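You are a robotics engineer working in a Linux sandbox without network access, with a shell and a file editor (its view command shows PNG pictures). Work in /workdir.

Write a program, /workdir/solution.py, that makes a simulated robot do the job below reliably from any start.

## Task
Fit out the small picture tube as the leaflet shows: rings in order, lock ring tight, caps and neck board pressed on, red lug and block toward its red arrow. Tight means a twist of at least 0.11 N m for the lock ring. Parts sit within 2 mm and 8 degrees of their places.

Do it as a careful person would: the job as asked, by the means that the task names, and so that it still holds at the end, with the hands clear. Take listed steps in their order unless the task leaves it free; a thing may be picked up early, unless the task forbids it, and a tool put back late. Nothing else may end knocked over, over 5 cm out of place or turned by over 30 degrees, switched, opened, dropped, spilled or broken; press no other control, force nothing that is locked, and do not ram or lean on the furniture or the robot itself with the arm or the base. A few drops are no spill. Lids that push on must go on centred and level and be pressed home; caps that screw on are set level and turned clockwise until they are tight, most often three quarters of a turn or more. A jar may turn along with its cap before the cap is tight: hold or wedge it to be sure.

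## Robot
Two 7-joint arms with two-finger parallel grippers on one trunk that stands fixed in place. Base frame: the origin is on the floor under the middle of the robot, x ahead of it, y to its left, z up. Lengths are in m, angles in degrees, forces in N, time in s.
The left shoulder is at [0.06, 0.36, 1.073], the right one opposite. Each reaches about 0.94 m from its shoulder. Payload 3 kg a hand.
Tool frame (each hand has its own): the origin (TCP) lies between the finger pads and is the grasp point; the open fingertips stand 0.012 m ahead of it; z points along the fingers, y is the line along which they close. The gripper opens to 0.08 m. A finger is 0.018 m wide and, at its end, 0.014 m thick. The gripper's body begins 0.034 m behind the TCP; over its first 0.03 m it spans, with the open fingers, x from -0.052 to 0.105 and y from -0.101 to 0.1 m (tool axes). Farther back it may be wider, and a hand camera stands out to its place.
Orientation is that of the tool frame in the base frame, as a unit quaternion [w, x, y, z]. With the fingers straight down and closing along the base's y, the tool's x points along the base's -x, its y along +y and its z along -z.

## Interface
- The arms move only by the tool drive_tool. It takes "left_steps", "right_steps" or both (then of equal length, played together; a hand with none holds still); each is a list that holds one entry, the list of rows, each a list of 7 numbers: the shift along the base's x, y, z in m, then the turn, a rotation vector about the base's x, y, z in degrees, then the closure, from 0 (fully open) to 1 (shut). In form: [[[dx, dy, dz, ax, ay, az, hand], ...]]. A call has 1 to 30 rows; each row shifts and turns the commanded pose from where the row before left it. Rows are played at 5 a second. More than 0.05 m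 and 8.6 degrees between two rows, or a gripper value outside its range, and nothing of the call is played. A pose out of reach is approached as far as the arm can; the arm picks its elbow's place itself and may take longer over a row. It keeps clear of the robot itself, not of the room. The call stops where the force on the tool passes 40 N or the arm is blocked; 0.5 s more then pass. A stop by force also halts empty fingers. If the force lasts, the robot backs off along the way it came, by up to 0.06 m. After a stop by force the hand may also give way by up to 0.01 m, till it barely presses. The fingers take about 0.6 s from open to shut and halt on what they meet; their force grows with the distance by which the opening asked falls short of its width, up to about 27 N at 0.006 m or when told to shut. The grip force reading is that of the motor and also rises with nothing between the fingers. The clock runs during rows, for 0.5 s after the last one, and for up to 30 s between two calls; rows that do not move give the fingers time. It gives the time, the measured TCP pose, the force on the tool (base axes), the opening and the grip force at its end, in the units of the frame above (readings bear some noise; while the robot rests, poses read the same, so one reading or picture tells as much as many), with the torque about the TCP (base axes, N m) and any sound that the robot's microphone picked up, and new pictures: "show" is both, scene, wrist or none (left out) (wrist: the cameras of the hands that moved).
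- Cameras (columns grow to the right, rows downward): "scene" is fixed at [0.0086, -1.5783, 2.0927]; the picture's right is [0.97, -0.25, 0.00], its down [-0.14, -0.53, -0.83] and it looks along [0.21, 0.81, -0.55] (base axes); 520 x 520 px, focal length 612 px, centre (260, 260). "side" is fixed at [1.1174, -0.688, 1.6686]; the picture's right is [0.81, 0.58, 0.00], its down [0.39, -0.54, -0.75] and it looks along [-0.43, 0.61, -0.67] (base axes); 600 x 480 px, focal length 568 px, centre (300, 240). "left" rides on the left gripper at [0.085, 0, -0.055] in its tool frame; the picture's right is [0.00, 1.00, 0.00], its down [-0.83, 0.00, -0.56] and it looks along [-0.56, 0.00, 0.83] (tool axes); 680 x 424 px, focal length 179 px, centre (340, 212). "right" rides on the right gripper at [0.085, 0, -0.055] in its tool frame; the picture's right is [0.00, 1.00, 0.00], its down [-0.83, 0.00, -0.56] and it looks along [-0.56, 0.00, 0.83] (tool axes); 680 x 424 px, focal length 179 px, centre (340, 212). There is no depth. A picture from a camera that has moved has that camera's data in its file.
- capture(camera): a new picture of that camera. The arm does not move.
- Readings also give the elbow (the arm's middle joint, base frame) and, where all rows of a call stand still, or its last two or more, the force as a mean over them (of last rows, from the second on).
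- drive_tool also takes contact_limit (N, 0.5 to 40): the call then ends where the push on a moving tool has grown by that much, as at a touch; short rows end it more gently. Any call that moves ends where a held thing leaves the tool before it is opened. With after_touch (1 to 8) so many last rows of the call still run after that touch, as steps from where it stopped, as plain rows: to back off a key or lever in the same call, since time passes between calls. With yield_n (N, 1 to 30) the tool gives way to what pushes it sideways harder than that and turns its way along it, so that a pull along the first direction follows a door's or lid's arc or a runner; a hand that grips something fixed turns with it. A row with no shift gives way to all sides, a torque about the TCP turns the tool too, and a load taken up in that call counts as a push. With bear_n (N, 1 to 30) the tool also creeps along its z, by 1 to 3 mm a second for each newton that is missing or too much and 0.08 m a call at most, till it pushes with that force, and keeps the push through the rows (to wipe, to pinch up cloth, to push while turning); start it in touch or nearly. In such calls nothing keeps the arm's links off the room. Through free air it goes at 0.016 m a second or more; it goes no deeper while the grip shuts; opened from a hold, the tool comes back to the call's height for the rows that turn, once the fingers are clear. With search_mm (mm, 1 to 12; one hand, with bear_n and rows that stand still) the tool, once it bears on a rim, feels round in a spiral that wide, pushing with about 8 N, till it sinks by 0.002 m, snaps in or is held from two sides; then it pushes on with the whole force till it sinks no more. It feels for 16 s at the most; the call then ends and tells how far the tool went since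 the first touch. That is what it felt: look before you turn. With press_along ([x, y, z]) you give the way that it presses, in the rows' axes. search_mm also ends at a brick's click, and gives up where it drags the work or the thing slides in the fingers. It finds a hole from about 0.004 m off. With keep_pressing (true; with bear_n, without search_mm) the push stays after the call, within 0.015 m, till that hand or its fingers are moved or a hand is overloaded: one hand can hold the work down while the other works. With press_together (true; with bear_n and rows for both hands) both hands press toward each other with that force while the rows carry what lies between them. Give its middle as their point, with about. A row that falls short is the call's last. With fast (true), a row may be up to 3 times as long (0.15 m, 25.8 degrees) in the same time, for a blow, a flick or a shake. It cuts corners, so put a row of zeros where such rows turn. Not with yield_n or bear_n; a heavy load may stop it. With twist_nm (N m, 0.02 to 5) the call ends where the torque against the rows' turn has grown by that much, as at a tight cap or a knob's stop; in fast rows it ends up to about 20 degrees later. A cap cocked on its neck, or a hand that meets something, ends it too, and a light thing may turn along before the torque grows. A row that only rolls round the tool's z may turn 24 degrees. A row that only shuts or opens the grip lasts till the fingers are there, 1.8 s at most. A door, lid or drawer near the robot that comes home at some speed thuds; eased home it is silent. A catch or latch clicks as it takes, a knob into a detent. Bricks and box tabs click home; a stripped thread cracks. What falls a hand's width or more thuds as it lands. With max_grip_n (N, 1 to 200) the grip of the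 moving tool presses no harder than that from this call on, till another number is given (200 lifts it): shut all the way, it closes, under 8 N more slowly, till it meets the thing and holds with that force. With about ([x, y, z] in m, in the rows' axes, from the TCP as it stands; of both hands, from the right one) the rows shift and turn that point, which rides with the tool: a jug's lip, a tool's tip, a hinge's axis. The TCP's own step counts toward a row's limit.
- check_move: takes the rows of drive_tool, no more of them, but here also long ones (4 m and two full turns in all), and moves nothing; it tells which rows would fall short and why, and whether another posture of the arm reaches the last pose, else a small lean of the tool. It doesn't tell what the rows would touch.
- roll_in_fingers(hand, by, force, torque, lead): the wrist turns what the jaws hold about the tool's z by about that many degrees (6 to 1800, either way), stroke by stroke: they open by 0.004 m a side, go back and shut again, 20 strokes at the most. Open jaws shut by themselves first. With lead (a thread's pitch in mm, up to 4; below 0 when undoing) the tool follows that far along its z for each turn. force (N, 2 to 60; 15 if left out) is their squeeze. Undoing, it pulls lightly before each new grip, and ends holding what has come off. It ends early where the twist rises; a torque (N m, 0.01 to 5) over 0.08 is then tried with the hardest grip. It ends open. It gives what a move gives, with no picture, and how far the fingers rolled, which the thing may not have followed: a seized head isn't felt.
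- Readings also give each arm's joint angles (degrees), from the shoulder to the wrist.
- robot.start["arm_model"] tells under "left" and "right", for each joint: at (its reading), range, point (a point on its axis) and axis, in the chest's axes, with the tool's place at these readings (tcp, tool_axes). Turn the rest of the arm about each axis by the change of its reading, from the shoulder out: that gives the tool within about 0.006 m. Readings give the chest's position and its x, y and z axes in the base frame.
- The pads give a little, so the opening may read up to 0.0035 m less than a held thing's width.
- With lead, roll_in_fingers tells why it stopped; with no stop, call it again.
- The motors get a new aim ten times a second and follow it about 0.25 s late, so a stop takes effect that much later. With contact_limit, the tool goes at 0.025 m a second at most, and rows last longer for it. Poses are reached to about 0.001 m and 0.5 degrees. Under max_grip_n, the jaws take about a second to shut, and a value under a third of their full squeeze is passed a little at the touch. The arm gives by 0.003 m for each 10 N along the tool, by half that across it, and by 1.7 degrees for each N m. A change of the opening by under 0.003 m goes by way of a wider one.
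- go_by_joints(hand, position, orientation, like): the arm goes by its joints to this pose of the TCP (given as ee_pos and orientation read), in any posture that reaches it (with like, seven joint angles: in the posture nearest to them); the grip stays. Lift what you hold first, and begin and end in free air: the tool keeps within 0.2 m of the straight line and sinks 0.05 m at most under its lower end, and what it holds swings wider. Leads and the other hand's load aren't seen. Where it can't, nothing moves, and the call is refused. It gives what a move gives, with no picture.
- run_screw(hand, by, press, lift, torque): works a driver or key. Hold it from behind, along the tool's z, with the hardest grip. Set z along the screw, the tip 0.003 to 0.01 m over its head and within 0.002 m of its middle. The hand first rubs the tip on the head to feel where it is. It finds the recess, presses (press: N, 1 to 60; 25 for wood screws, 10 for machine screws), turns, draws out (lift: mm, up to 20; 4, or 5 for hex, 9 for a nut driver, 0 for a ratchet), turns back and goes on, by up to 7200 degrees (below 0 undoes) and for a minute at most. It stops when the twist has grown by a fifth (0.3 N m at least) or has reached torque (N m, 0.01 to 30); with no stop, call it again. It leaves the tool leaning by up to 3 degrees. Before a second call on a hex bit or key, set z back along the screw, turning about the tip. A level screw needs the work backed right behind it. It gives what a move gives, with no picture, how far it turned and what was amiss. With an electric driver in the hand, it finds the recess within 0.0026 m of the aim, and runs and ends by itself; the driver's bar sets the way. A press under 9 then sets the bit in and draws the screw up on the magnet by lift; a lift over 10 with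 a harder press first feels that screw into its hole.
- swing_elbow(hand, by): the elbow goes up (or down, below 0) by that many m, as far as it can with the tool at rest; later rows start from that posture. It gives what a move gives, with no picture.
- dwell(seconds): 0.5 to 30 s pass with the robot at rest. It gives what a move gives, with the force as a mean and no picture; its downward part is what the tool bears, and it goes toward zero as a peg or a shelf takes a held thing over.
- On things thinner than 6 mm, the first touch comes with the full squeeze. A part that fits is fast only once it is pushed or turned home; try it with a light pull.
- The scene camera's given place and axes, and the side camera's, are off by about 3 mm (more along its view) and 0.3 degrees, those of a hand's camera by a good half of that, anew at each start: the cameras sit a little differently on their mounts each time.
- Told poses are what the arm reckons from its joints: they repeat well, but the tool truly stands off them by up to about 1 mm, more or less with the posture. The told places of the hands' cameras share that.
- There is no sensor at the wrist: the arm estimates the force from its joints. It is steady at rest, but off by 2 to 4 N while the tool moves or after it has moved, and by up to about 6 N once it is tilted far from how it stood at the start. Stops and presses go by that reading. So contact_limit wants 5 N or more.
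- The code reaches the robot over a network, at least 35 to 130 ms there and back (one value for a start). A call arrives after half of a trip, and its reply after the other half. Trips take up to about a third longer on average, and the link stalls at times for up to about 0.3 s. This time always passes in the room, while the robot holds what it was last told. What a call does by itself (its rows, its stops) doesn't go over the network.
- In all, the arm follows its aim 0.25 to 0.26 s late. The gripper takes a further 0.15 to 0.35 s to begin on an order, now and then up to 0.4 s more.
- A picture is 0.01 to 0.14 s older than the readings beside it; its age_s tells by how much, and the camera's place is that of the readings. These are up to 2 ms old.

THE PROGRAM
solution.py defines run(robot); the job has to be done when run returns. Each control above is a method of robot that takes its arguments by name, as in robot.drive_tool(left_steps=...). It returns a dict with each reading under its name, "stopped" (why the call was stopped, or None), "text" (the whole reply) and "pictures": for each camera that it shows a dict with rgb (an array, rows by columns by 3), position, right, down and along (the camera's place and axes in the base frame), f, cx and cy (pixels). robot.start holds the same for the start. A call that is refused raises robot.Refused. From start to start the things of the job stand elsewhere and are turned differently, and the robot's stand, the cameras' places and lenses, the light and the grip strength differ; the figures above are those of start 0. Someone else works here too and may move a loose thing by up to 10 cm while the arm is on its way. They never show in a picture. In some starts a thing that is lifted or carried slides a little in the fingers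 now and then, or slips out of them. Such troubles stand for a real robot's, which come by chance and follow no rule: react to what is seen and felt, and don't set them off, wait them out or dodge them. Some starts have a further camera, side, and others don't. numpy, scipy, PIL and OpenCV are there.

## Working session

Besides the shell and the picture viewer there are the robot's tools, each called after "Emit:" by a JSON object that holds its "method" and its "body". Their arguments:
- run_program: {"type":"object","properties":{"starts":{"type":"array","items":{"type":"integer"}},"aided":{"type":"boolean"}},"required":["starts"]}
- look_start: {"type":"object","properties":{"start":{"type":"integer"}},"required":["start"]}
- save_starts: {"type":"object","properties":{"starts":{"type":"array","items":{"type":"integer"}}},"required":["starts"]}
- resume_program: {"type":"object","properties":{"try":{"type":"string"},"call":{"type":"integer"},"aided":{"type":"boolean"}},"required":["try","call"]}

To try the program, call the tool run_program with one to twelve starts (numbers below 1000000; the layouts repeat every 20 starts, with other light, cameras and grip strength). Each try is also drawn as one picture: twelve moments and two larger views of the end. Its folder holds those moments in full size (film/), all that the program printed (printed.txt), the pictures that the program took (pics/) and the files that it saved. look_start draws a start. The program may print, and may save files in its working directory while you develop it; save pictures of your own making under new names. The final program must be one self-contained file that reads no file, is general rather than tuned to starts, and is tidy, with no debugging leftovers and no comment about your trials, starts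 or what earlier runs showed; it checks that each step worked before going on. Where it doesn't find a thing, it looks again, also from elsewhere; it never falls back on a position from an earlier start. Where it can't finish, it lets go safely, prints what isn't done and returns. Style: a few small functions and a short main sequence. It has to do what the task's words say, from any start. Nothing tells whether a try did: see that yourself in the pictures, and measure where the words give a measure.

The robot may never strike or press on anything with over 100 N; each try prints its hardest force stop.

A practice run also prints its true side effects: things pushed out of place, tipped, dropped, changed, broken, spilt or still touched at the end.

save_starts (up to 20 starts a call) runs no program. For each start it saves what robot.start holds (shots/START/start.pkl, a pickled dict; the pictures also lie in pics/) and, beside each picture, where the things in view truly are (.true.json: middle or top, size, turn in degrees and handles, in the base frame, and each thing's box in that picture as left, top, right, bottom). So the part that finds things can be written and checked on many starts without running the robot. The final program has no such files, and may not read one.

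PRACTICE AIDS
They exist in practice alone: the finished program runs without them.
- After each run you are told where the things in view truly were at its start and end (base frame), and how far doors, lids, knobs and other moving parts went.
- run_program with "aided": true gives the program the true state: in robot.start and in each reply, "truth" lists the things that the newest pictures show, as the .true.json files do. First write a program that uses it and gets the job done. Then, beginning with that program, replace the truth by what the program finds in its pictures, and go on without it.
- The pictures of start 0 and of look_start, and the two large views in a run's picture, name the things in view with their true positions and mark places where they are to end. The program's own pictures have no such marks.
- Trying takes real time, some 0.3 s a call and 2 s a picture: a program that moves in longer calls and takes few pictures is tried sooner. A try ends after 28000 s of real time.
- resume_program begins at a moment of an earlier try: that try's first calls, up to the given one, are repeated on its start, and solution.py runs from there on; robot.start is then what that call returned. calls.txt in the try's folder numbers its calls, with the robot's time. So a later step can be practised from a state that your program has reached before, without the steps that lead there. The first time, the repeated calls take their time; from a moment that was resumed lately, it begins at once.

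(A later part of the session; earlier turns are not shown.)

View /workdir/tmp/o.png

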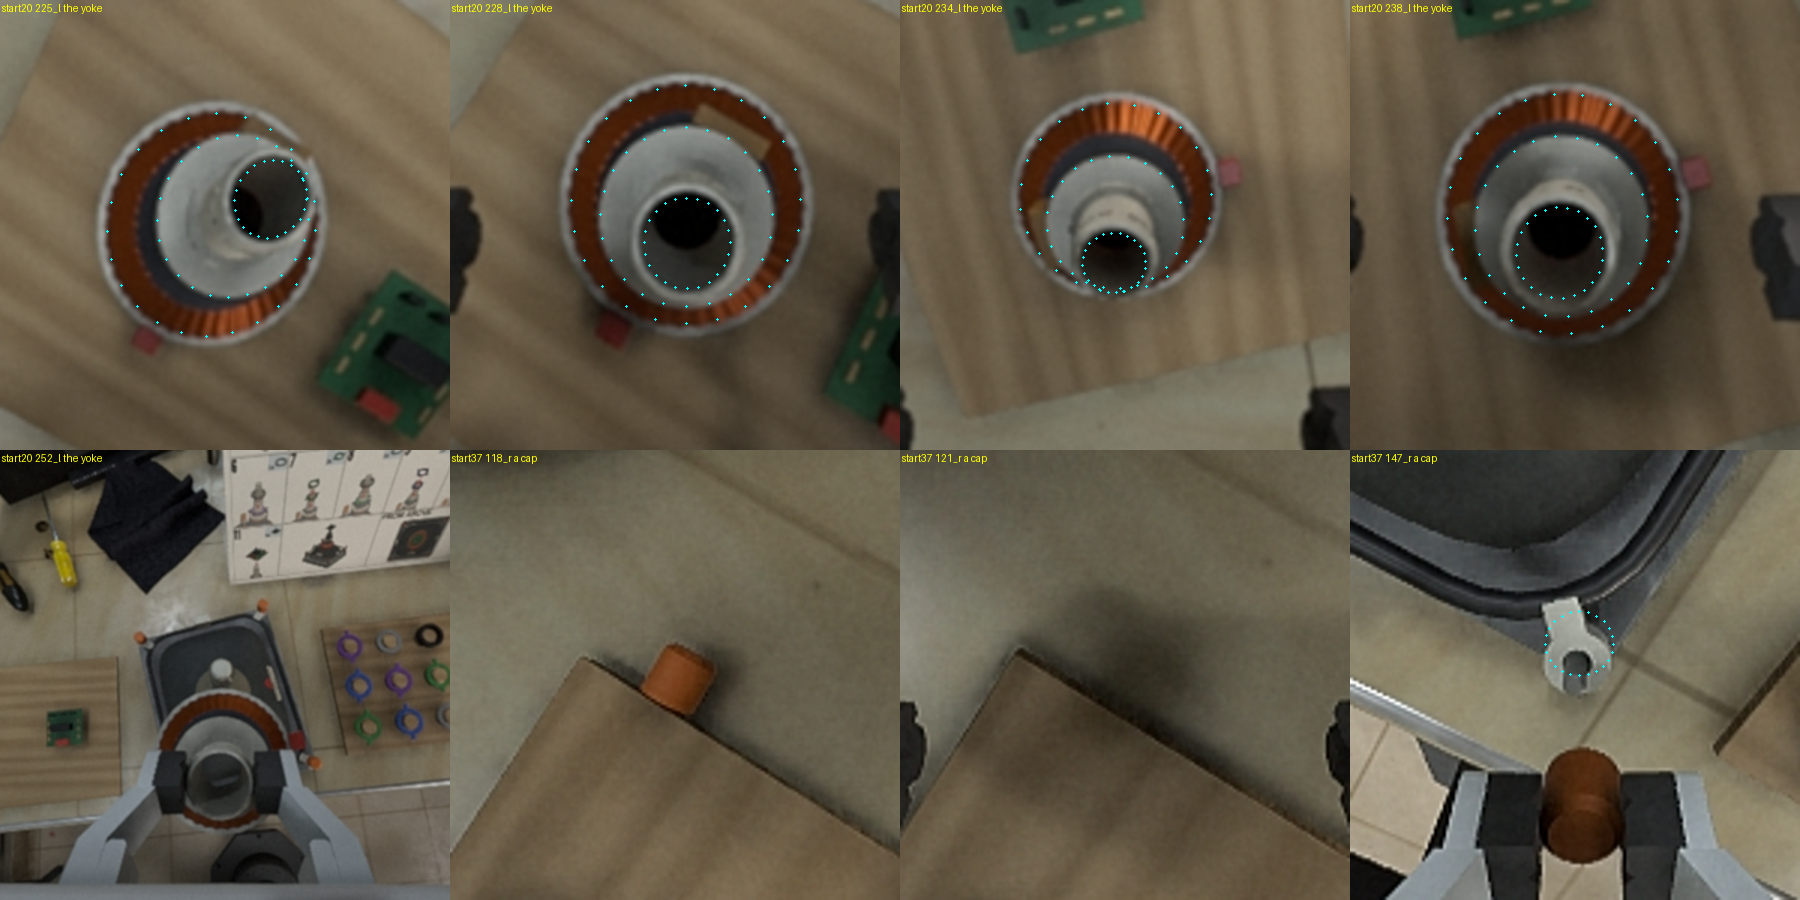

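```bash
cd /workdir; wc -l src/*.py; cat src/a_head.py src/b_see.py
```

```text
  104 src/a_head.py
   95 src/b_see.py
  132 src/c_models.py
  223 src/d_hand.py
  123 src/e_plan.py
  303 src/f_job.py
  342 src/g_steps.py
   33 src/h_main.py
 1355 total
"""Fits out the small picture tube: coil, caps, yoke, rings, lock ring and neck board.

A part's pose is (x, y, z, yaw, pitch), with z at its underside. The tool's pose has the
same form; at a pitch below 0 the camera leads and looks down past the fingers.
"""
import itertools
from functools import partial
from types import SimpleNamespace

import cv2
import numpy as np
from scipy.spatial.transform import Rotation

TABLE, BOARD = 0.900, 0.908
NECK_TOP, SLEEVE_TOP, COLLAR_TOP = 1.162, 1.117, 1.080
PIN_TOP, COIL_SEAT, CAP_SEAT, YOKE_SEAT = 0.980, 0.960, 0.968, 1.022
RING_REST, PEG_TOP, OVER_NECK = 0.918, 0.922, NECK_TOP + 0.012
LOCK_REST, LOCK_GRIP, LUG_TOP, LUG_RADIUS = 1.110, 1.1135, 1.033, 0.055
POSTS = np.array([(x, y, 0) for x in (-0.119, 0.119) for y in (-0.095, 0.095)])
RING_ORDER = ["purple", "purple", "grey", "green", "green", "grey", "blue", "blue", "black"]


class Trouble(Exception):
    """A step did not work out."""


# ---------------------------------------------------------------- geometry

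def wrap(angle, period=360):
    return (angle + period / 2) % period - period / 2


def heading(vector):
    return np.degrees(np.arctan2(vector[..., 1], vector[..., 0]))


def apart(one, other):
    return np.linalg.norm(one[:2] - other[:2])


def unit(vectors):
    return vectors / np.linalg.norm(vectors, axis=-1, keepdims=True)


def turned(pose):
    """Rotation matrices of poses."""
    yaw, pitch = np.radians(pose[..., 3]), np.radians(pose[..., 4])
    c, s, cp, sp = np.cos(yaw), np.sin(yaw), np.cos(pitch), np.sin(pitch)
    rows = [[c * cp, -s, -c * sp], [s * cp, c, -s * sp], [sp, 0 * c, cp]]
    return np.moveaxis(np.array(rows), (0, 1), (-2, -1))


def placed(points, pose):
    """Points of a part in the base frame."""
    pose = np.asarray(pose, float)
    return np.atleast_2d(points) @ np.swapaxes(turned(pose), -1, -2) + pose[..., None, :3]


def on_tool(points, pose):
    """Points of the tool frame in the base frame."""
    return placed(np.multiply(points, (-1, 1, -1)), pose)


def circle(radius, z, n=24, x=0, y=0):
    a = np.linspace(0, 2 * np.pi, n, endpoint=False)
    return np.c_[x + radius * np.cos(a), y + radius * np.sin(a), np.full(n, z)]


def frame(half_x, half_y, z, n=7, share=0.7):
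    """Points along the four sides of a rectangle, short of its corners."""
    t = np.linspace(-share, share, n)
    return np.array([(u * half_x, v * half_y, z) for s in (-1, 1) for a in t for u, v in ((a, s), (s, a))])


def lattice(*axes):
    return np.stack(np.meshgrid(*axes, indexing="ij"), -1).reshape(-1, len(axes))


def moved(pose, shift=(0, 0, 0), up=0.0, yaw=0.0):
    return pose + np.array([shift[0], shift[1], shift[2] + up, yaw, 0])


def level(pose):
    return pose * (1, 1, 1, 1, 0)


def backed(poses, distance, up=0.0):
    """Poses shifted along their yaw, which takes a tool away from its camera's side."""
    return moved(poses, up=up) + distance * turned(level(poses))[..., 0] @ np.eye(3, 5)


def combined(parts, hold):
    """Tool poses that hold level parts at the given poses; hold is the tool's pose in the part's frame."""
    parts = np.asarray(parts, float)
    return np.concatenate([placed(hold[:3], parts)[..., 0, :], parts[..., 3:] + hold[3:]], -1)


def all_round(pose, step=15):
    return np.array([moved(pose, yaw=yaw) for yaw in np.arange(0, 360, step)])


def seen_from(part, tool):
    """The hold that the tool has on the part."""
    return np.r_[(tool - part)[:3] @ turned(part), (tool - part)[3:]]


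# ---------------------------------------------------------------- seeing

HUES = {  # log(red / green), log(blue / green); then their spreads
    "purple": ((0.35, 0.45), (0.17, 0.22)), "blue": ((-0.28, 0.42), (0.22, 0.22)),
    "green": ((-0.42, -0.40), (0.24, 0.22)), "orange": ((0.62, -0.78), (0.20, 0.28)),
    "red": ((0.85, -0.12), (0.28, 0.18)),
}


def ramp(value, low, high):
    return np.clip((value - low) / (high - low), 0, 1)


def colour_maps(rgb):
    """How well each pixel matches each colour. Shades of grey are told by their surroundings."""
    def tone(image):
        red, green, blue = np.log(image + 7.0).transpose(2, 0, 1)
        return np.dstack([red - green, blue - green]), (red + green + blue) / 3
    (hue, light), (hue_around, light_around) = tone(rgb), tone(cv2.medianBlur(np.uint8(rgb), 51))
    maps = {name: np.exp(-0.5 * (((hue - mean) / spread) ** 2).sum(2)) for name, (mean, spread) in HUES.items()}
    cooler, aside = ((hue - hue_around) @ way for way in ((-0.45, 0.89), (0.89, 0.45)))
    pale = ramp(cooler, 0.02, 0.12) * ramp(cooler, 0.6, 0.4) * np.exp(-50 * aside ** 2)
    maps["grey"] = pale * ramp(light - light_around, -0.8, -0.4)
    maps["white"] = ramp(light - light_around, 0.1, 0.45)
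    maps["black"] = ramp(light - light_around, -0.3, -0.9)
    coolness = hue[..., 1] - hue[..., 0]
    maps["dark"] = ramp(light - np.median(light[:260, 150:530]), 0, -0.5)
    maps["cool"] = ramp(coolness - np.percentile(coolness[:260, 150:530], 30), 0.05, 0.3)
    return {name: np.float32(image) for name, image in maps.items()}


class View:
    """A picture of a hand camera that can be read at points in space, except behind the hand's own parts."""

    def __init__(self, picture, place, own_parts=()):
        self.place = place
        self.axes = np.array([picture[k] for k in ("right", "down", "along")])
        self.f, self.centre = picture["f"], np.array([picture["cx"], picture["cy"]]) - 0.5
        self.rgb = cv2.GaussianBlur(np.float32(picture["rgb"]), (0, 0), 0.7)
        self.maps = colour_maps(self.rgb)
        for corners in own_parts:
            outline = cv2.convexHull(np.int32(self.pixels(corners)))
            cv2.fillConvexPoly(self.rgb, outline, [np.nan] * 3)
            for image in self.maps.values():
                cv2.fillConvexPoly(image, outline, 0)

    def pixels(self, points):
        local = np.float32((points - self.place) @ self.axes.T)
        return np.float32(self.centre + self.f * local[..., :2] / np.maximum(local[..., 2:], 1e-3))

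    def read(self, image, points):
        return cv2.remap(image, self.pixels(points), None, cv2.INTER_LINEAR, borderMode=cv2.BORDER_REPLICATE)

    def on_plane(self, point, height):
        """Where the line of sight through the point is at that height."""
        return self.place + (point - self.place) * (height - self.place[2]) / (point[2] - self.place[2])


def colour_score(views, cues):
    """How well a part matches at poses; a cue is a colour, points that have it and points that lack it."""
    def share(colour, points, poses):
        return np.mean([view.read(view.maps[colour], placed(points, poses)).mean(1) for view in views], 0)
    return lambda poses: np.exp(np.mean([np.log(np.maximum(share(colour, has, poses) - share(colour, lacks, poses), 0.02))
                                         for colour, has, lacks in cues], 0))


def contrast(view, inner, outer):
    a, b = view.read(view.rgb, inner), view.read(view.rgb, outer)
    return np.nan_to_num(np.tanh(2 * np.linalg.norm(a - b, axis=2) / (a + b + 50).mean(2))).mean(1)


def edge_score(views, edges):
    """How much contrast there is across the (inner, outer) point pairs of a part at poses."""
    inner, outer = (np.vstack(side) for side in zip(*edges))
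    return lambda poses: np.mean([contrast(view, placed(inner, poses), placed(outer, poses)) for view in views], 0)


def search(score, pose, span, step):
    """The best pose within span of the given one, and its score."""
    span, step = np.array(span, float), np.array(step, float)
    for _ in range(6):
        grid = pose + lattice(*[d * np.arange(-round(s / d), round(s / d) + 1) for s, d in zip(span, step)])
        scores = np.concatenate([score(part) for part in np.array_split(grid, len(grid) // 4000 + 1)])
        pose, span, step = grid[scores.argmax()], step * (span > 0), step / 2
    return pose, scores.max()


def rim(radius, z, width=0.0007, **where):
    return circle(radius - width, z, **where), circle(radius + width, z, **where)


def border(half_x, half_y, z, width=0.0015, **how):
    return frame(half_x - width, half_y - width, z, **how), frame(half_x + width, half_y + width, z, **how)
```

```bash
cd /workdir; cat src/c_models.py
```

```text
def spot(x, y, z, radius=0.002):
    return circle(radius, z, 4, x, y)


RINGS = ("purple", "green", "blue", "grey", "black")
BAND = np.vstack([circle(0.0165, 0.003, 12), circle(0.0190, 0.003, 12)])
WIRE = frame(0.118, 0.094, 0.004, 4)
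EYELETS = np.vstack([circle(0.0065, 0.007, 4, x, y) for x, y, _ in POSTS])
AROUND_TUBE = frame(0.155, 0.131, 0, 2)
ARROW = [("red", spot(0, -0.066, 0.086, 0.003), spot(0, -0.066, 0.086, 0.02))]
LUG = [("red", spot(0, -0.055, 0.010), lattice((-0.014, 0.014), [-0.055], [0.010]))]
LOOKS = {  # cues, height at rest, grid step, span of yaw, step of yaw, least score
    "tube": ([("dark", frame(0.098, 0.074, 0.062, 2), AROUND_TUBE), ("cool", frame(0.126, 0.102, 0.028, 3), AROUND_TUBE),
              ("white", circle(0.004, 0.262, 4), circle(0.025, 0.262, 6))], TABLE, 0.008, 90, 12, 0.55),
    "coil": ([("black", WIRE, frame(0.106, 0.082, 0.004, 2)), ("black", WIRE, frame(0.130, 0.106, 0.004, 2)),
              ("white", EYELETS, frame(0.106, 0.082, 0.004, 2))], BOARD, 0.005, 90, 4, 0.35),
    "yoke": ([("orange", circle(0.041, 0.010), circle(0.060, 0, 12)),
              ("white", circle(0.012, 0.093, 8), circle(0.062, 0, 12))], BOARD, 0.005, 0, 1, 0.25),
    "board": ([("green", frame(0.024, 0.024, 0.016, 3, 1), frame(0.036, 0.036, 0.016, 3)),
               ("green", frame(0.024, 0.024, 0.016, 3, 1), lattice((-0.01, 0, 0.01), [0], [0.029])),
               ("red", spot(0, -0.021, 0.022), spot(0, 0.021, 0.016))], BOARD, 0.005, 180, 15, 0.32),
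    "cap": ([("orange", circle(0.0035, 0.008, 8), circle(0.019, 0.008, 12))], TABLE, 0.004, 0, 1, 0.3),
    **{colour: ([(colour, BAND, circle(0.007, 0.003, 8)), (colour, BAND, circle(0.027, 0.003, 12))],
                RING_REST, 0.003, 0, 1, 0.6 if colour == "grey" else 0.45) for colour in RINGS},
}
GIRTH = {"tube": 0.11, "coil": 0, "yoke": 0.055, "board": 0.035, "cap": 0.022}


def thickness(colour):
    return 0.011 if colour == "black" else 0.003


def spot_part(view, kind, near, radius, known):
    """The pose of a part within radius of near that is none of the known ones, or None."""
    cues, height, step, yaw_span, yaw_step, least = LOOKS[kind]
    match, height = colour_score([view], cues), near[2] if len(near) > 2 else height
    taken = [(view.on_plane(part.pose[:3], height), GIRTH.get(part.kind, 0.02)) for part in known
             if kind != "coil" and (kind in RINGS or part.kind not in RINGS)]

    def score(poses):
        free = [np.linalg.norm(poses[:, :3] - place, axis=1) > girth for place, girth in taken]
        return match(poses) * np.all(free, axis=0)
    pose, best = search(score, np.array([*near[:2], height, 0, 0]),
                        (radius, radius, 0, yaw_span, 0), (step, step, 1, yaw_step, 1))
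    debug_fit("spot", kind, pose, best)  #dbg
    return pose if best > least else None


def funnel(grown):
    """The outline of the tube's funnel, a superellipse."""
    ring = circle(1, 0, 40)
    size = (abs(ring[:, 0] / 0.1112) ** 4.32 + abs(ring[:, 1] / 0.0872) ** 4.32) ** (-1 / 4.32)
    return ring * (size + grown)[:, None] + (0, 0, 0.05)


NECK_TOP_CUES, NECK_RIM = [("white", circle(0.005, 0.262, 8), circle(0.0105, 0.255, 12))], [rim(0.0076, 0.261)]
YOKE_RIM_CUES = [("orange", circle(0.041, 0.132), circle(0.054, 0.122)), ("white", circle(0.0478, 0.125, 36), circle(0.054, 0.122))]
YOKE_RIM = [rim(0.0462, 0.126, n=48)]
EDGES = {
    "tube": [*NECK_RIM, (funnel(-0.0015), funnel(0.0015)), border(0.137, 0.113, 0.026)],
    "coil": [rim(radius, 0.0075, n=12, x=x, y=y) for x, y, _ in POSTS for radius in (0.004, 0.009)],
    "yoke": [rim(0.0462, 0.004), rim(0.0278, 0.048), rim(0.0105, 0.096)],
    "board": [border(0.028, 0.028, 0.016, 0.0008), border(0.015, 0.006, 0.029, 0.0008, n=3)],
    **{colour: [rim(0.021, 0.003), rim(0.0145, 0.003)] for colour in RINGS},
    "black": [rim(0.0207, 0.011), rim(0.0130, 0.004)],
}
TABS = np.array([(x, y, 0.003) for x in (-0.027, -0.024, 0.024, 0.027) for y in (-0.001, 0.001)])


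def outline_score(views, colour, height, *radii):
    """How well a cylinder's outline matches at poses; a radius below 0 is that of its bore."""
    def score(poses):
        axis, total = turned(poses)[:, None, :, 2], 0
        for view, radius in itertools.product(views, radii):
            outward = Rotation.align_vectors([poses[0, :3] - view.place], [(0, 0, 1)])[0].apply(circle(1, 0, 20))
            along = (axis * outward).sum(2, keepdims=True)
            edge = poses[:, None, :3] + height / 2 * (np.tanh(7 * along) * axis + (0, 0, 1)) + radius * unit(outward - along * axis)
            for reach in (0.0008, 0.002):
                inner, outer = (view.read(view.maps[colour], edge + side * reach * outward) for side in (-1, 1))
                total = total + (np.sqrt(inner) - np.sqrt(outer)).mean(1)
        return total / len(views) / len(radii) / 2
    return score


def cap_score(views):
    """How well a cap matches at poses; at a pitch of 90 it lies, with its mouth along the yaw."""
    return outline_score(views, "orange", 0.0162, 0.0078)


def best_yaw(views, cues, pose, span=180, step=3):
    return search(colour_score(views, cues), pose, (0, 0, 0, span, 0), (1, 1, 1, step, 1))


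def shade(view, pose, point, beside):
    """How bright a point of a part is, against one beside it."""
    here, there = (view.read(view.rgb, placed(spot(*place, 0.0012), pose)[None])[..., 0].mean() for place in (point, beside))
    return here / there


def fit_stray(views, colour, rough):
    """The pose of a ring that may lie at any height and lean, from views all round it, and how well they bear it out."""
    outline = outline_score(views, colour, thickness(colour), 0.021, -0.0145)
    pose, _ = search(colour_score(views, LOOKS[colour][0]), rough * (1, 1, 1, 0, 0), (0.02, 0.02, 0.024, 0, 0), (0.004, 0.004, 0.004, 1, 1))
    flat, leaning = (search(outline, pose, (0.002, 0.002, 0.006, 2 * lean, lean), (0.002, 0.002, 0.002, 20, 8)) for lean in (0, 48))
    debug_fit("stray", colour, *(flat if flat[1] > 0.85 * leaning[1] else leaning))  #dbg
    return flat if flat[1] > 0.85 * leaning[1] else leaning


def refine(views, kind, rough):
    """The exact pose of a part that the first view showed at about rough, and how well the last view bears it out."""
    fits = []
    for height in {TABLE, BOARD, RING_REST if kind in RINGS else PEG_TOP if kind == "cap" else BOARD}:
        start = np.array([*views[0].on_plane(rough[:3], height), *rough[3:]])
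        if kind == "cap":
            fits += [search(cap_score(views), start * (1, 1, 1, 0, 0) + (0, 0, 0, 0, pitch),
                            (0.004, 0.004, 0, pitch, 0), (0.002, 0.002, 1, 15, 1)) for pitch in (0, 90)]
        else:
            fits.append(search(edge_score(views, EDGES[kind]), start,
                               (0.005, 0.005, 0, {"coil": 2, "board": 8}.get(kind, 0), 0), (0.001, 0.001, 1, 1, 1)))
    debug_fits(fits)  #dbg
    pose, _ = max(fits, key=lambda fit: fit[1])
    last = cap_score(views[-1:]) if kind == "cap" else edge_score(views[-1:], EDGES[kind])
    pose, score = search(last, pose, (0.001, 0.001, 0, 0, 0), (0.0005, 0.0005, 1, 1, 1))
    if kind == "yoke":
        pose, _ = best_yaw(views, LUG, pose)
    if kind == "cap" and not pose[4]:
        log("top", shade(views[-1], pose, (0, 0, 0.017), (0.0055, 0, 0.017)))  #dbg
        pose[4] = 180 * (shade(views[-1], pose, (0, 0, 0.017), (0.0055, 0, 0.017)) < 0.6)
    debug_fit("fine", kind, pose, score)  #dbg
    return pose, score
```

```bash
cd /workdir; cat src/d_hand.py src/e_plan.py
```

```text
# ---------------------------------------------------------------- the hands

DOWN = Rotation.from_euler("y", 180, degrees=True)
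CAMERA, CAMERA_DOWN = (0.085, 0, -0.055), (-0.83, 0, -0.56)
HAND_BODY = np.vstack([  # balls: x, y, z, radius
    lattice((-0.012, 0.012), np.linspace(-0.09, 0.09, 9), (-0.045, -0.07, -0.095), [0.011]),
    lattice([-0.042], (-0.008, 0.008), (-0.053, -0.08), [0.011]),
    lattice((0.075, 0.105), (-0.015, 0.015), (-0.053, -0.075), [0.012]),
    lattice([0], [0], np.linspace(-0.26, -0.11, 6), [0.05]),
    lattice([-0.045], (-0.045, 0.045), [-0.135], [0.03])])


def hand_balls(gap):
    """Balls that fill the hand, in the tool frame, with the fingers gap apart."""
    profile = ((0.003, 0.009), (0.011, 0.009), (0.003, -0.006), (0.015, -0.008), (0.024, -0.028))
    fingers = [(x, side * (gap / 2 + y), z, 0.003) for x in (-0.006, 0.006) for side in (-1, 1) for y, z in profile]
    return np.vstack([fingers, HAND_BODY])


def in_view(gap):
    """Corners of the two fingers and of the palm, which hide a part of the hand's pictures."""
    y = gap / 2
    finger = np.vstack([lattice((-0.009, 0.009), (y, y + 0.016), (-0.005, 0.012)),
                        lattice((-0.008, 0.012), (y + 0.006, y + 0.031), [-0.035])])
    return [finger, finger * (1, -1, 1), lattice((-0.02, 0.02), (-0.11, 0.11), (-0.0346, -0.06))]


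def between(start, end, stride=0.04, turn=7.5):
    """Poses from just after start to end, no further apart than one row may go."""
    change = end - start
    count = int(max(np.linalg.norm(change[:3]) / stride, np.linalg.norm(change[3:]) / turn)) + 1
    return np.linspace(start, end, count + 1)[1:]


def rotation_at(pose):
    return Rotation.from_matrix(turned(pose)) * DOWN


class Hand:
    """One arm with its gripper and its camera."""

    def __init__(self, robot, name):
        self.robot, self.name, self.side = robot, name, 1 if name == "left" else -1
        self.shoulder = robot.start["chest position"] + np.array([0.06, 0.36 * self.side, 0])
        self.reply, self.closure = robot.start, 0.0
        self.aim, self.aim_rotation = self.pose, self.rotation
        self.camera = self.calibrate(robot.start["pictures"][name])

    def read(self, what):
        return np.array(self.reply[f"{self.name}_{what}"])

    @property
    def rotation(self):
        return Rotation.from_quat(np.roll(self.read("orientation"), -1))

    @property
    def pose(self):
        yaw, dip, _ = (self.rotation * DOWN).as_euler("ZYX", degrees=True)
        return self.unwound(np.array([*self.read("ee_pos"), yaw, -dip]))

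    def at(self, points):
        return self.read("ee_pos") + self.rotation.apply(points)

    def calibrate(self, picture):
        """Where the camera sits on the tool, going by where it shows the rims of the finger pads."""
        view = View(picture, self.at(CAMERA))
        y = self.read("finger_gap") / 2 + 0.0091
        seam = np.vstack([lattice([0.009], [y], np.linspace(-0.0023, 0.0107, 8)),
                          lattice(np.linspace(-0.007, 0.007, 8), [y], [-0.0043])])
        pad, finger = (self.at(np.vstack([side, side * (1, -1, 1)])) for side in (seam - (0, 0.0006, 0), seam + (0, 0.0006, 0)))
        grey = view.rgb.mean(2)
        shift, _ = search(lambda d: (view.read(grey, finger - d[:, None]) - view.read(grey, pad - d[:, None])).mean(1),
                          np.zeros(3), [0.007] * 3, [0.0008] * 3)
        return CAMERA + self.rotation.inv().apply(shift)

    def call(self, control, **arguments):
        try:
            self.reply = getattr(self.robot, control)(**arguments)
        except self.robot.Refused as refusal:
            raise Trouble(f"the robot refused: {refusal}")
        debug_reply(self, control, arguments)  #dbg

    def look(self):
        self.call("dwell", seconds=0.5)
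        reply = self.robot.capture(camera=self.name)
        debug_look(self, reply)  #dbg
        return View(reply["pictures"][self.name], self.at(self.camera), map(self.at, in_view(self.read("finger_gap"))))

    def force(self):
        self.call("dwell", seconds=2)
        return self.read("ft_force")

    def forearm(self, poses, slope=0.6):
        """Points in the wrist and the forearm at poses. The forearm slopes down from the elbow and bulges to the right."""
        along = -turned(poses)[..., 2]
        flange = poses[..., :3] - 0.207 * along
        forward = unit(unit(flange - self.shoulder) - (0, 0, slope))
        right = unit(np.cross(along, forward))
        wrist = flange - 0.088 * np.cross(right, along)
        return np.stack([wrist, wrist + 0.075 * right, wrist + 0.06 * right - 0.1 * forward, wrist - 0.2 * forward], -2)

    def stretch(self, poses):
        return np.linalg.norm(self.forearm(poses, 0)[..., 0, :] - self.shoulder, axis=-1)

    def roll(self, poses):
        """How far the last joint is from the middle of its range at poses."""
        return wrap(poses[..., 3] - heading(poses[..., :3] - self.shoulder) + 47 * self.side)

    def unwound(self, pose):
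        yaw = heading(pose[:3] - self.shoulder) - 47 * self.side + self.roll(pose)
        return np.array([*pose[:3], yaw, pose[4]])

    def strain(self, poses):
        """A cost of poses that passes 1 at the ends of the arm's range."""
        stretch = self.stretch(poses)
        excess = [(stretch - 0.64) / 0.08, (stretch - 0.69) / 0.012, (0.38 - stretch) / 0.08, (abs(self.roll(poses)) - 115) / 30]
        return (np.maximum(excess, 0) ** 4).sum(0) + 0.1 * stretch

    def in_reach(self, poses):
        """The poses, drawn toward the shoulder as far as need be."""
        inward = (self.shoulder - poses[:, :3]) @ np.eye(3, 5) * (1, 1, 0, 0, 0)
        for _ in range(5):
            poses = poses + 1.3 * inward * np.maximum(self.stretch(poses) - 0.705, 0)[:, None]
        return poses

    def drive(self, poses, **options):
        """Plays the poses as rows, and tells whether the hand was stopped."""
        for first in range(0, len(poses), 30):
            chunk = np.array([self.aim, *poses[first:first + 30]])
            rotations = Rotation.concatenate([self.aim_rotation, rotation_at(chunk[1:])])
            turns = (rotations[1:] * rotations[:-1].inv()).as_rotvec(degrees=True)
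            rows = np.c_[np.diff(chunk[:, :3], axis=0), turns, np.full(len(turns), self.closure)]
            self.call("drive_tool", **{self.name + "_steps": [rows.tolist()]}, **options)
            stopped, text = self.reply["stopped"], self.reply["text"]
            self.aim, self.aim_rotation = self.unwound(chunk[-1]), rotations[-1]
            short = "out of reach" in text and np.any(abs(self.pose - self.aim) > (0.003, 0.003, 0.003, 3, 3))
            if stopped or short or "bear_n" in options:
                self.aim, self.aim_rotation = self.pose, self.rotation
            for happened, what in ((stopped and "left the tool" in stopped, "it slipped out of the fingers"),
                                   ("leant on" in text, "the arm touched something"), (short, "a pose was out of reach")):
                if happened:
                    raise Trouble(what)
            if stopped:
                return True
        return False

    def go(self, *poses):
        """Moves through the poses in free air."""
        corners = [self.aim, *map(self.unwound, poses)]
        if self.drive(self.in_reach(np.vstack([between(*leg) for leg in zip(corners, corners[1:])]))):
            raise Trouble("the hand met something")

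    def settle(self, pose):
        """Moves to the pose and takes out what is left of the error."""
        self.go(pose)
        goal = self.unwound(pose)
        for _ in range(2):
            error = (goal - self.pose)[:3]
            if np.linalg.norm(error) > 0.0005:
                self.aim = moved(goal, -0.8 * error)
                self.drive([goal])

    def feel(self, pose, limit=6, stride=0.005):
        """Moves slowly to the pose, and tells whether it touched something first."""
        return self.drive(between(self.aim, self.unwound(pose), stride, 3), contact_limit=limit)

    def untwist(self):
        """Goes by the joints out of a posture that rows can't undo: a wound-up shoulder or a straight elbow."""
        joints = self.read("joint angles")
        wound_up, straight = abs(joints[[0, 2]]).max() > 95, joints[3] < 33
        if wound_up or straight:
            pose = self.in_reach(moved(self.aim, up=0.05)[None])[0]
            if not straight:
                self.go(pose)
            self.call("go_by_joints", hand=self.name, position=pose[:3].tolist(), like=[0, 0, 0, *joints[3:].tolist()],
                      orientation=np.roll(rotation_at(pose).as_quat(), 1).tolist())
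            self.aim, self.aim_rotation = self.pose, self.rotation

    def travel(self, pose, hanging=0.0):
        """Moves up, across above the tube's neck, and down; a load hangs that far below the tool."""
        def high(end):
            balls = hand_balls(0)
            drop = end[2] - (on_tool(balls[:, :3], end)[:, 2] - balls[:, 3]).min()
            return np.array([*end[:2], max(end[2], NECK_TOP + 0.025 + max(drop, hanging)), *end[3:]])
        if self.read("joint angles")[3] < 33:
            self.untwist()
        self.go(high(self.aim))
        self.untwist()
        self.go(high(pose))
        self.untwist()
        self.go(pose)

    def grip(self, gap, force=200):
        """Sets the fingers gap apart; 0 shuts them."""
        self.closure = 1 - gap / 0.08
        self.drive([self.aim] * 2, max_grip_n=force)

    def holds(self):
        """Shuts the fingers, and tells whether there is something between them."""
        self.grip(0)
        return self.read("finger_gap") > 0.002

    def press(self, force):
        """Feels for the hole under the held part, pushes the part down it, and tells whether it snapped in."""
        self.drive([self.aim] * 10, bear_n=force, search_mm=4, press_along=[0, 0, -1])
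        return "snap" in self.reply["text"]

    def lower(self, height, slack=0.004):
        """Lowers the tool to the height, feeling for the way wherever the held part catches; tells whether it got there."""
        for _ in range(3):
            if self.pose[2] > height + slack:
                self.feel(np.r_[self.aim[:2], height, self.aim[3:]], 7)
            if self.pose[2] > height + slack:
                self.press(8)
        return self.pose[2] <= height + slack

    def park(self):
        place = self.shoulder + (0.3, 0.15 * self.side, 0.18)
        if np.linalg.norm(self.aim[:3] - place) > 0.06:
            yaw = heading(place - self.shoulder) - 47 * self.side + np.clip(self.roll(self.aim), -100, 100)
            self.travel(np.array([*place, yaw, 0]))


# ---------------------------------------------------------------- planning

SOLIDS = {  # upright blocks: x, y, half length, half width, corner radius, height
    "tube": [(0, 0, 0.137, 0.113, 0, 0.030), (0, 0, 0.08, 0.056, 0.03, 0.068), (0, 0, 0.05, 0.03, 0.04, 0.088),
             (0, 0, 0, 0, 0.06, 0.110), (0, 0, 0, 0, 0.035, 0.135), (0, 0, 0, 0, 0.011, 0.262),
             *[(x, y, 0, 0, 0.008, 0.080) for x, y, _ in POSTS]],
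    "coil": [block for s in (-1, 1) for block in ((0.119 * s, 0, 0.006, 0.012, 0, 0.026),
                                                  (0.118 * s, 0, 0, 0.094, 0.004, 0.008),
                                                  (0, 0.094 * s, 0.118, 0, 0.004, 0.008))],
    "yoke": [(0, 0, 0, 0, 0.05, 0.025), (0, 0, 0, 0, 0.03, 0.058), (0, 0, 0, 0, 0.014, 0.095)],
    "board": [(0, 0, 0.028, 0.028, 0, 0.017), (0, 0, 0.015, 0.006, 0, 0.029)],
    "cap": [(0, 0, 0, 0, 0.009, 0.017)],
    "peg": [(0, 0, 0, 0, 0.013, 0.004), (0, 0, 0, 0, 0.017, 0)],
    **{colour: [(0, 0, 0, 0, 0.021, 0.005)] + [(0, 0, 0.029, 0.003, 0, 0.005)] * (colour in HUES) for colour in RINGS},
    "tray": [(-0.007, -0.036, 0.110, 0.134, 0, 0)],
    "table": [(0, 0, 2, 2, 0, 0)],
    "leaflet": [(1 + 0.65 * z, 0, 1, 2, 0, z + 0.02) for z in np.arange(0, 0.25, 0.04)],
    "clutter": [(0, -1, 2, 1, 0, 0.2)],
}
PEEK, FINGER_ROOM, MOST_EFFORT = 0.012, 0.012, 12


def crowding(centres, radii, things):
    """A cost of sets of balls that grows as they come near the things."""
    cost = 0
    for thing in things:
        local = np.float32((centres - thing.pose[:3]) @ turned(level(thing.pose)))
        weight = 0.03 if thing.kind in ("leaflet", "clutter") else 1
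        for x, y, half_x, half_y, corner, height in SOLIDS[thing.kind]:
            beside = np.hypot(*(np.maximum(abs(local[..., axis] - middle) - half, 0)
                                for axis, middle, half in ((0, x, half_x), (1, y, half_y)))) - corner
            distance = np.hypot(np.maximum(beside, 0), np.maximum(local[..., 2] - height, 0)) - radii
            cost = cost + weight * (np.maximum(1 - distance / 0.01, 0) ** 3).sum(-1)
    return cost


def arm_balls(hand, poses, gap):
    """Centres and radii of balls that fill the hand and the forearm at poses."""
    balls = hand_balls(gap)
    return np.concatenate([on_tool(balls[:, :3], poses), hand.forearm(poses)], 1), np.r_[balls[:, 3], [0.075] * 4]


def effort(job, hand, poses, gap, without=None, lead_in=(0, 0)):
    """A cost of coming down to poses: 1 or less is easy. After trouble, chance is added, so that other ways get tried."""
    descent = [poses, backed(poses, PEEK, 0.035), *(hand.in_reach(moved(poses, up=up)) for up in (0.08, 0.16))]
    crowd = np.max([crowding(*arm_balls(hand, stage, gap), job.things(without)) for stage in descent], 0)
    strain = np.maximum(hand.strain(poses), hand.strain(backed(poses, *lead_in)))
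    return strain + crowd + 0.5 * job.troubles * job.chance.random(len(poses))


def hold_at(height, pitch, yaw=0, inset=(0, 0, 0), x=0):
    """The hold that has the part's point (x, 0, height) at inset in the tool frame."""
    pose = np.array([0, 0, 0, yaw, pitch], float)
    return moved(pose, np.array([x, 0, height]) - on_tool(inset, pose)[0])


ALL_ROUND, HALF_TURN = range(0, 360, 15), (0, 180)
PAST_TABS = lattice(HALF_TURN, np.arange(-45, 50, 7.5)).sum(1)
TIPS, VERY_TIPS = (-0.002, 0, 0.008), (0, 0, 0.012)
STRAY_HOLDS = [(0, hold_at(-0.002, 0, inset=VERY_TIPS)), (1, hold_at(-0.002, -35, inset=(-0.009, 0, 0.012)))]
GRIPS = {  # holds with a cost each, turns of the part that change nothing, width between the fingers
    "coil": ([(0, hold_at(0.022, 10, x=-0.119)), (1, hold_at(0.022, 0, x=-0.119))], HALF_TURN, 0.024),
    "cap": ([(abs(pitch + 30) / 200, hold_at(0.012, pitch, inset=TIPS)) for pitch in (-44, -37, -30, -15, 0, 15, 26)], ALL_ROUND, 0.016),
    "cap to tip": ([(0, hold_at(0.009, -45, 180, TIPS)), (0.5, hold_at(0.009, 20, 0, TIPS))], [0], 0.016),
    "cap to move": ([(100 * abs(x), hold_at(0.009, pitch, yaw, TIPS, x))
                     for pitch in (-40, -20, 0, 20) for yaw in HALF_TURN for x in (-0.004, 0, 0.004)]
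                    + [(0.5, hold_at(0.0095, 0, yaw, VERY_TIPS)) for yaw in (90, 270)], [0], 0.016),
    "stray ring": (STRAY_HOLDS, PAST_TABS, 0.042),
    "stray ring by its tabs": ([(cost + 1, hold) for cost, hold in STRAY_HOLDS], PAST_TABS + 90, 0.056),
    "yoke": ([(0, hold_at(0.080, -45, yaw)) for yaw in ALL_ROUND], [0], 0.028),
    "board": ([(abs(pitch) / 100, hold_at(0.032, pitch, yaw)) for yaw in (90, 270) for pitch in (-20, 0, 20)], [0], 0.030),
    **{colour: ([(0, hold_at(0.0015, -40, inset=TIPS))], PAST_TABS, 0.042) for colour in RINGS},
    "black": ([(0, hold_at(0.008, -45, inset=(-0.004, 0, 0.008)))], ALL_ROUND, 0.043),
}


def stance(part, turn):
    """The pose that holds on the part refer to; only those on a ring lean with it."""
    lean = part.pose[4] * np.cos(np.radians(turn)) if part.kind in RINGS else 0
    return np.array([*part.pose[:3], part.pose[3] + turn, lean])


def plan(job, part, targets, grip=None, lead_in=(0, 0)):
    """The easiest way to carry a part to one of the target poses, which it nears from lead_in: so far back and up."""
    holds, turns, width = GRIPS[grip or part.kind]
    turns = HALF_TURN if part.kind in RINGS and part.pose[4] else turns
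    sources, gap = np.array([stance(part, turn) for turn in turns]), width + FINGER_ROOM
    ways = []
    for hand, (cost, hold) in itertools.product(job.hands, holds):
        taking = effort(job, hand, combined(sources, hold), gap, part)
        putting = effort(job, hand, combined(targets, hold), gap, part, lead_in)
        ways.append(SimpleNamespace(cost=cost + taking.min() + putting.min(), part=part, hand=hand, grip=grip, hold=hold,
                                    width=width, turn=turns[taking.argmin()], target=targets[putting.argmin()]))
    return easiest(ways)


def easiest(ways):
    return min(ways, key=lambda way: way.cost)


def plan_tightening(job):
    """A stroke of one hand round the neck, and a stop: a pose of the other hand in the way of the yoke's lug."""
    rings = all_round(job.on_tube(LOCK_GRIP), 10)
    swings = np.repeat(np.arange(0, 310, 10), 3)
    stops = np.array([combined(moved(job.on_tube(LUG_TOP), yaw=job.lug + 62 - swing),
                               hold_at(0, pitch, inset=(-0.009, 0, 0.012), x=-0.047))
                      for swing, pitch in zip(swings, itertools.cycle((40, 50, 60)))])
    ways = []
    for hand, pitch in itertools.product(job.hands, (-45, 45)):
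        hold, helper = hold_at(0, pitch, inset=(0.004 * np.sign(pitch), 0, 0.008)), job.other(hand)
        poses = combined(rings, hold)
        (centres, radii), (others, sizes) = arm_balls(hand, poses, 0.055), arm_balls(helper, stops, 0)
        apart = np.array([(np.linalg.norm(balls[:, None] - others[:, None], axis=-1) - radii[:, None] - sizes).min((1, 2))
                          for balls in centres])
        cost = (effort(job, hand, poses, 0.055)[:, None] + effort(job, helper, stops, 0) + swings / 400
                + np.maximum(3 - apart / 0.015, 0) ** 3)
        for first, steps in itertools.product(range(len(rings)), range(3, 11)):
            total = cost[np.arange(first - steps, first + 1)].max(0) + 10 / steps
            ways.append(SimpleNamespace(cost=total.min(), hand=hand, hold=hold, target=rings[first], sweep=10 * steps,
                                        stop=stops[total.argmin()], swing=swings[total.argmin()]))
    return easiest(ways)
```

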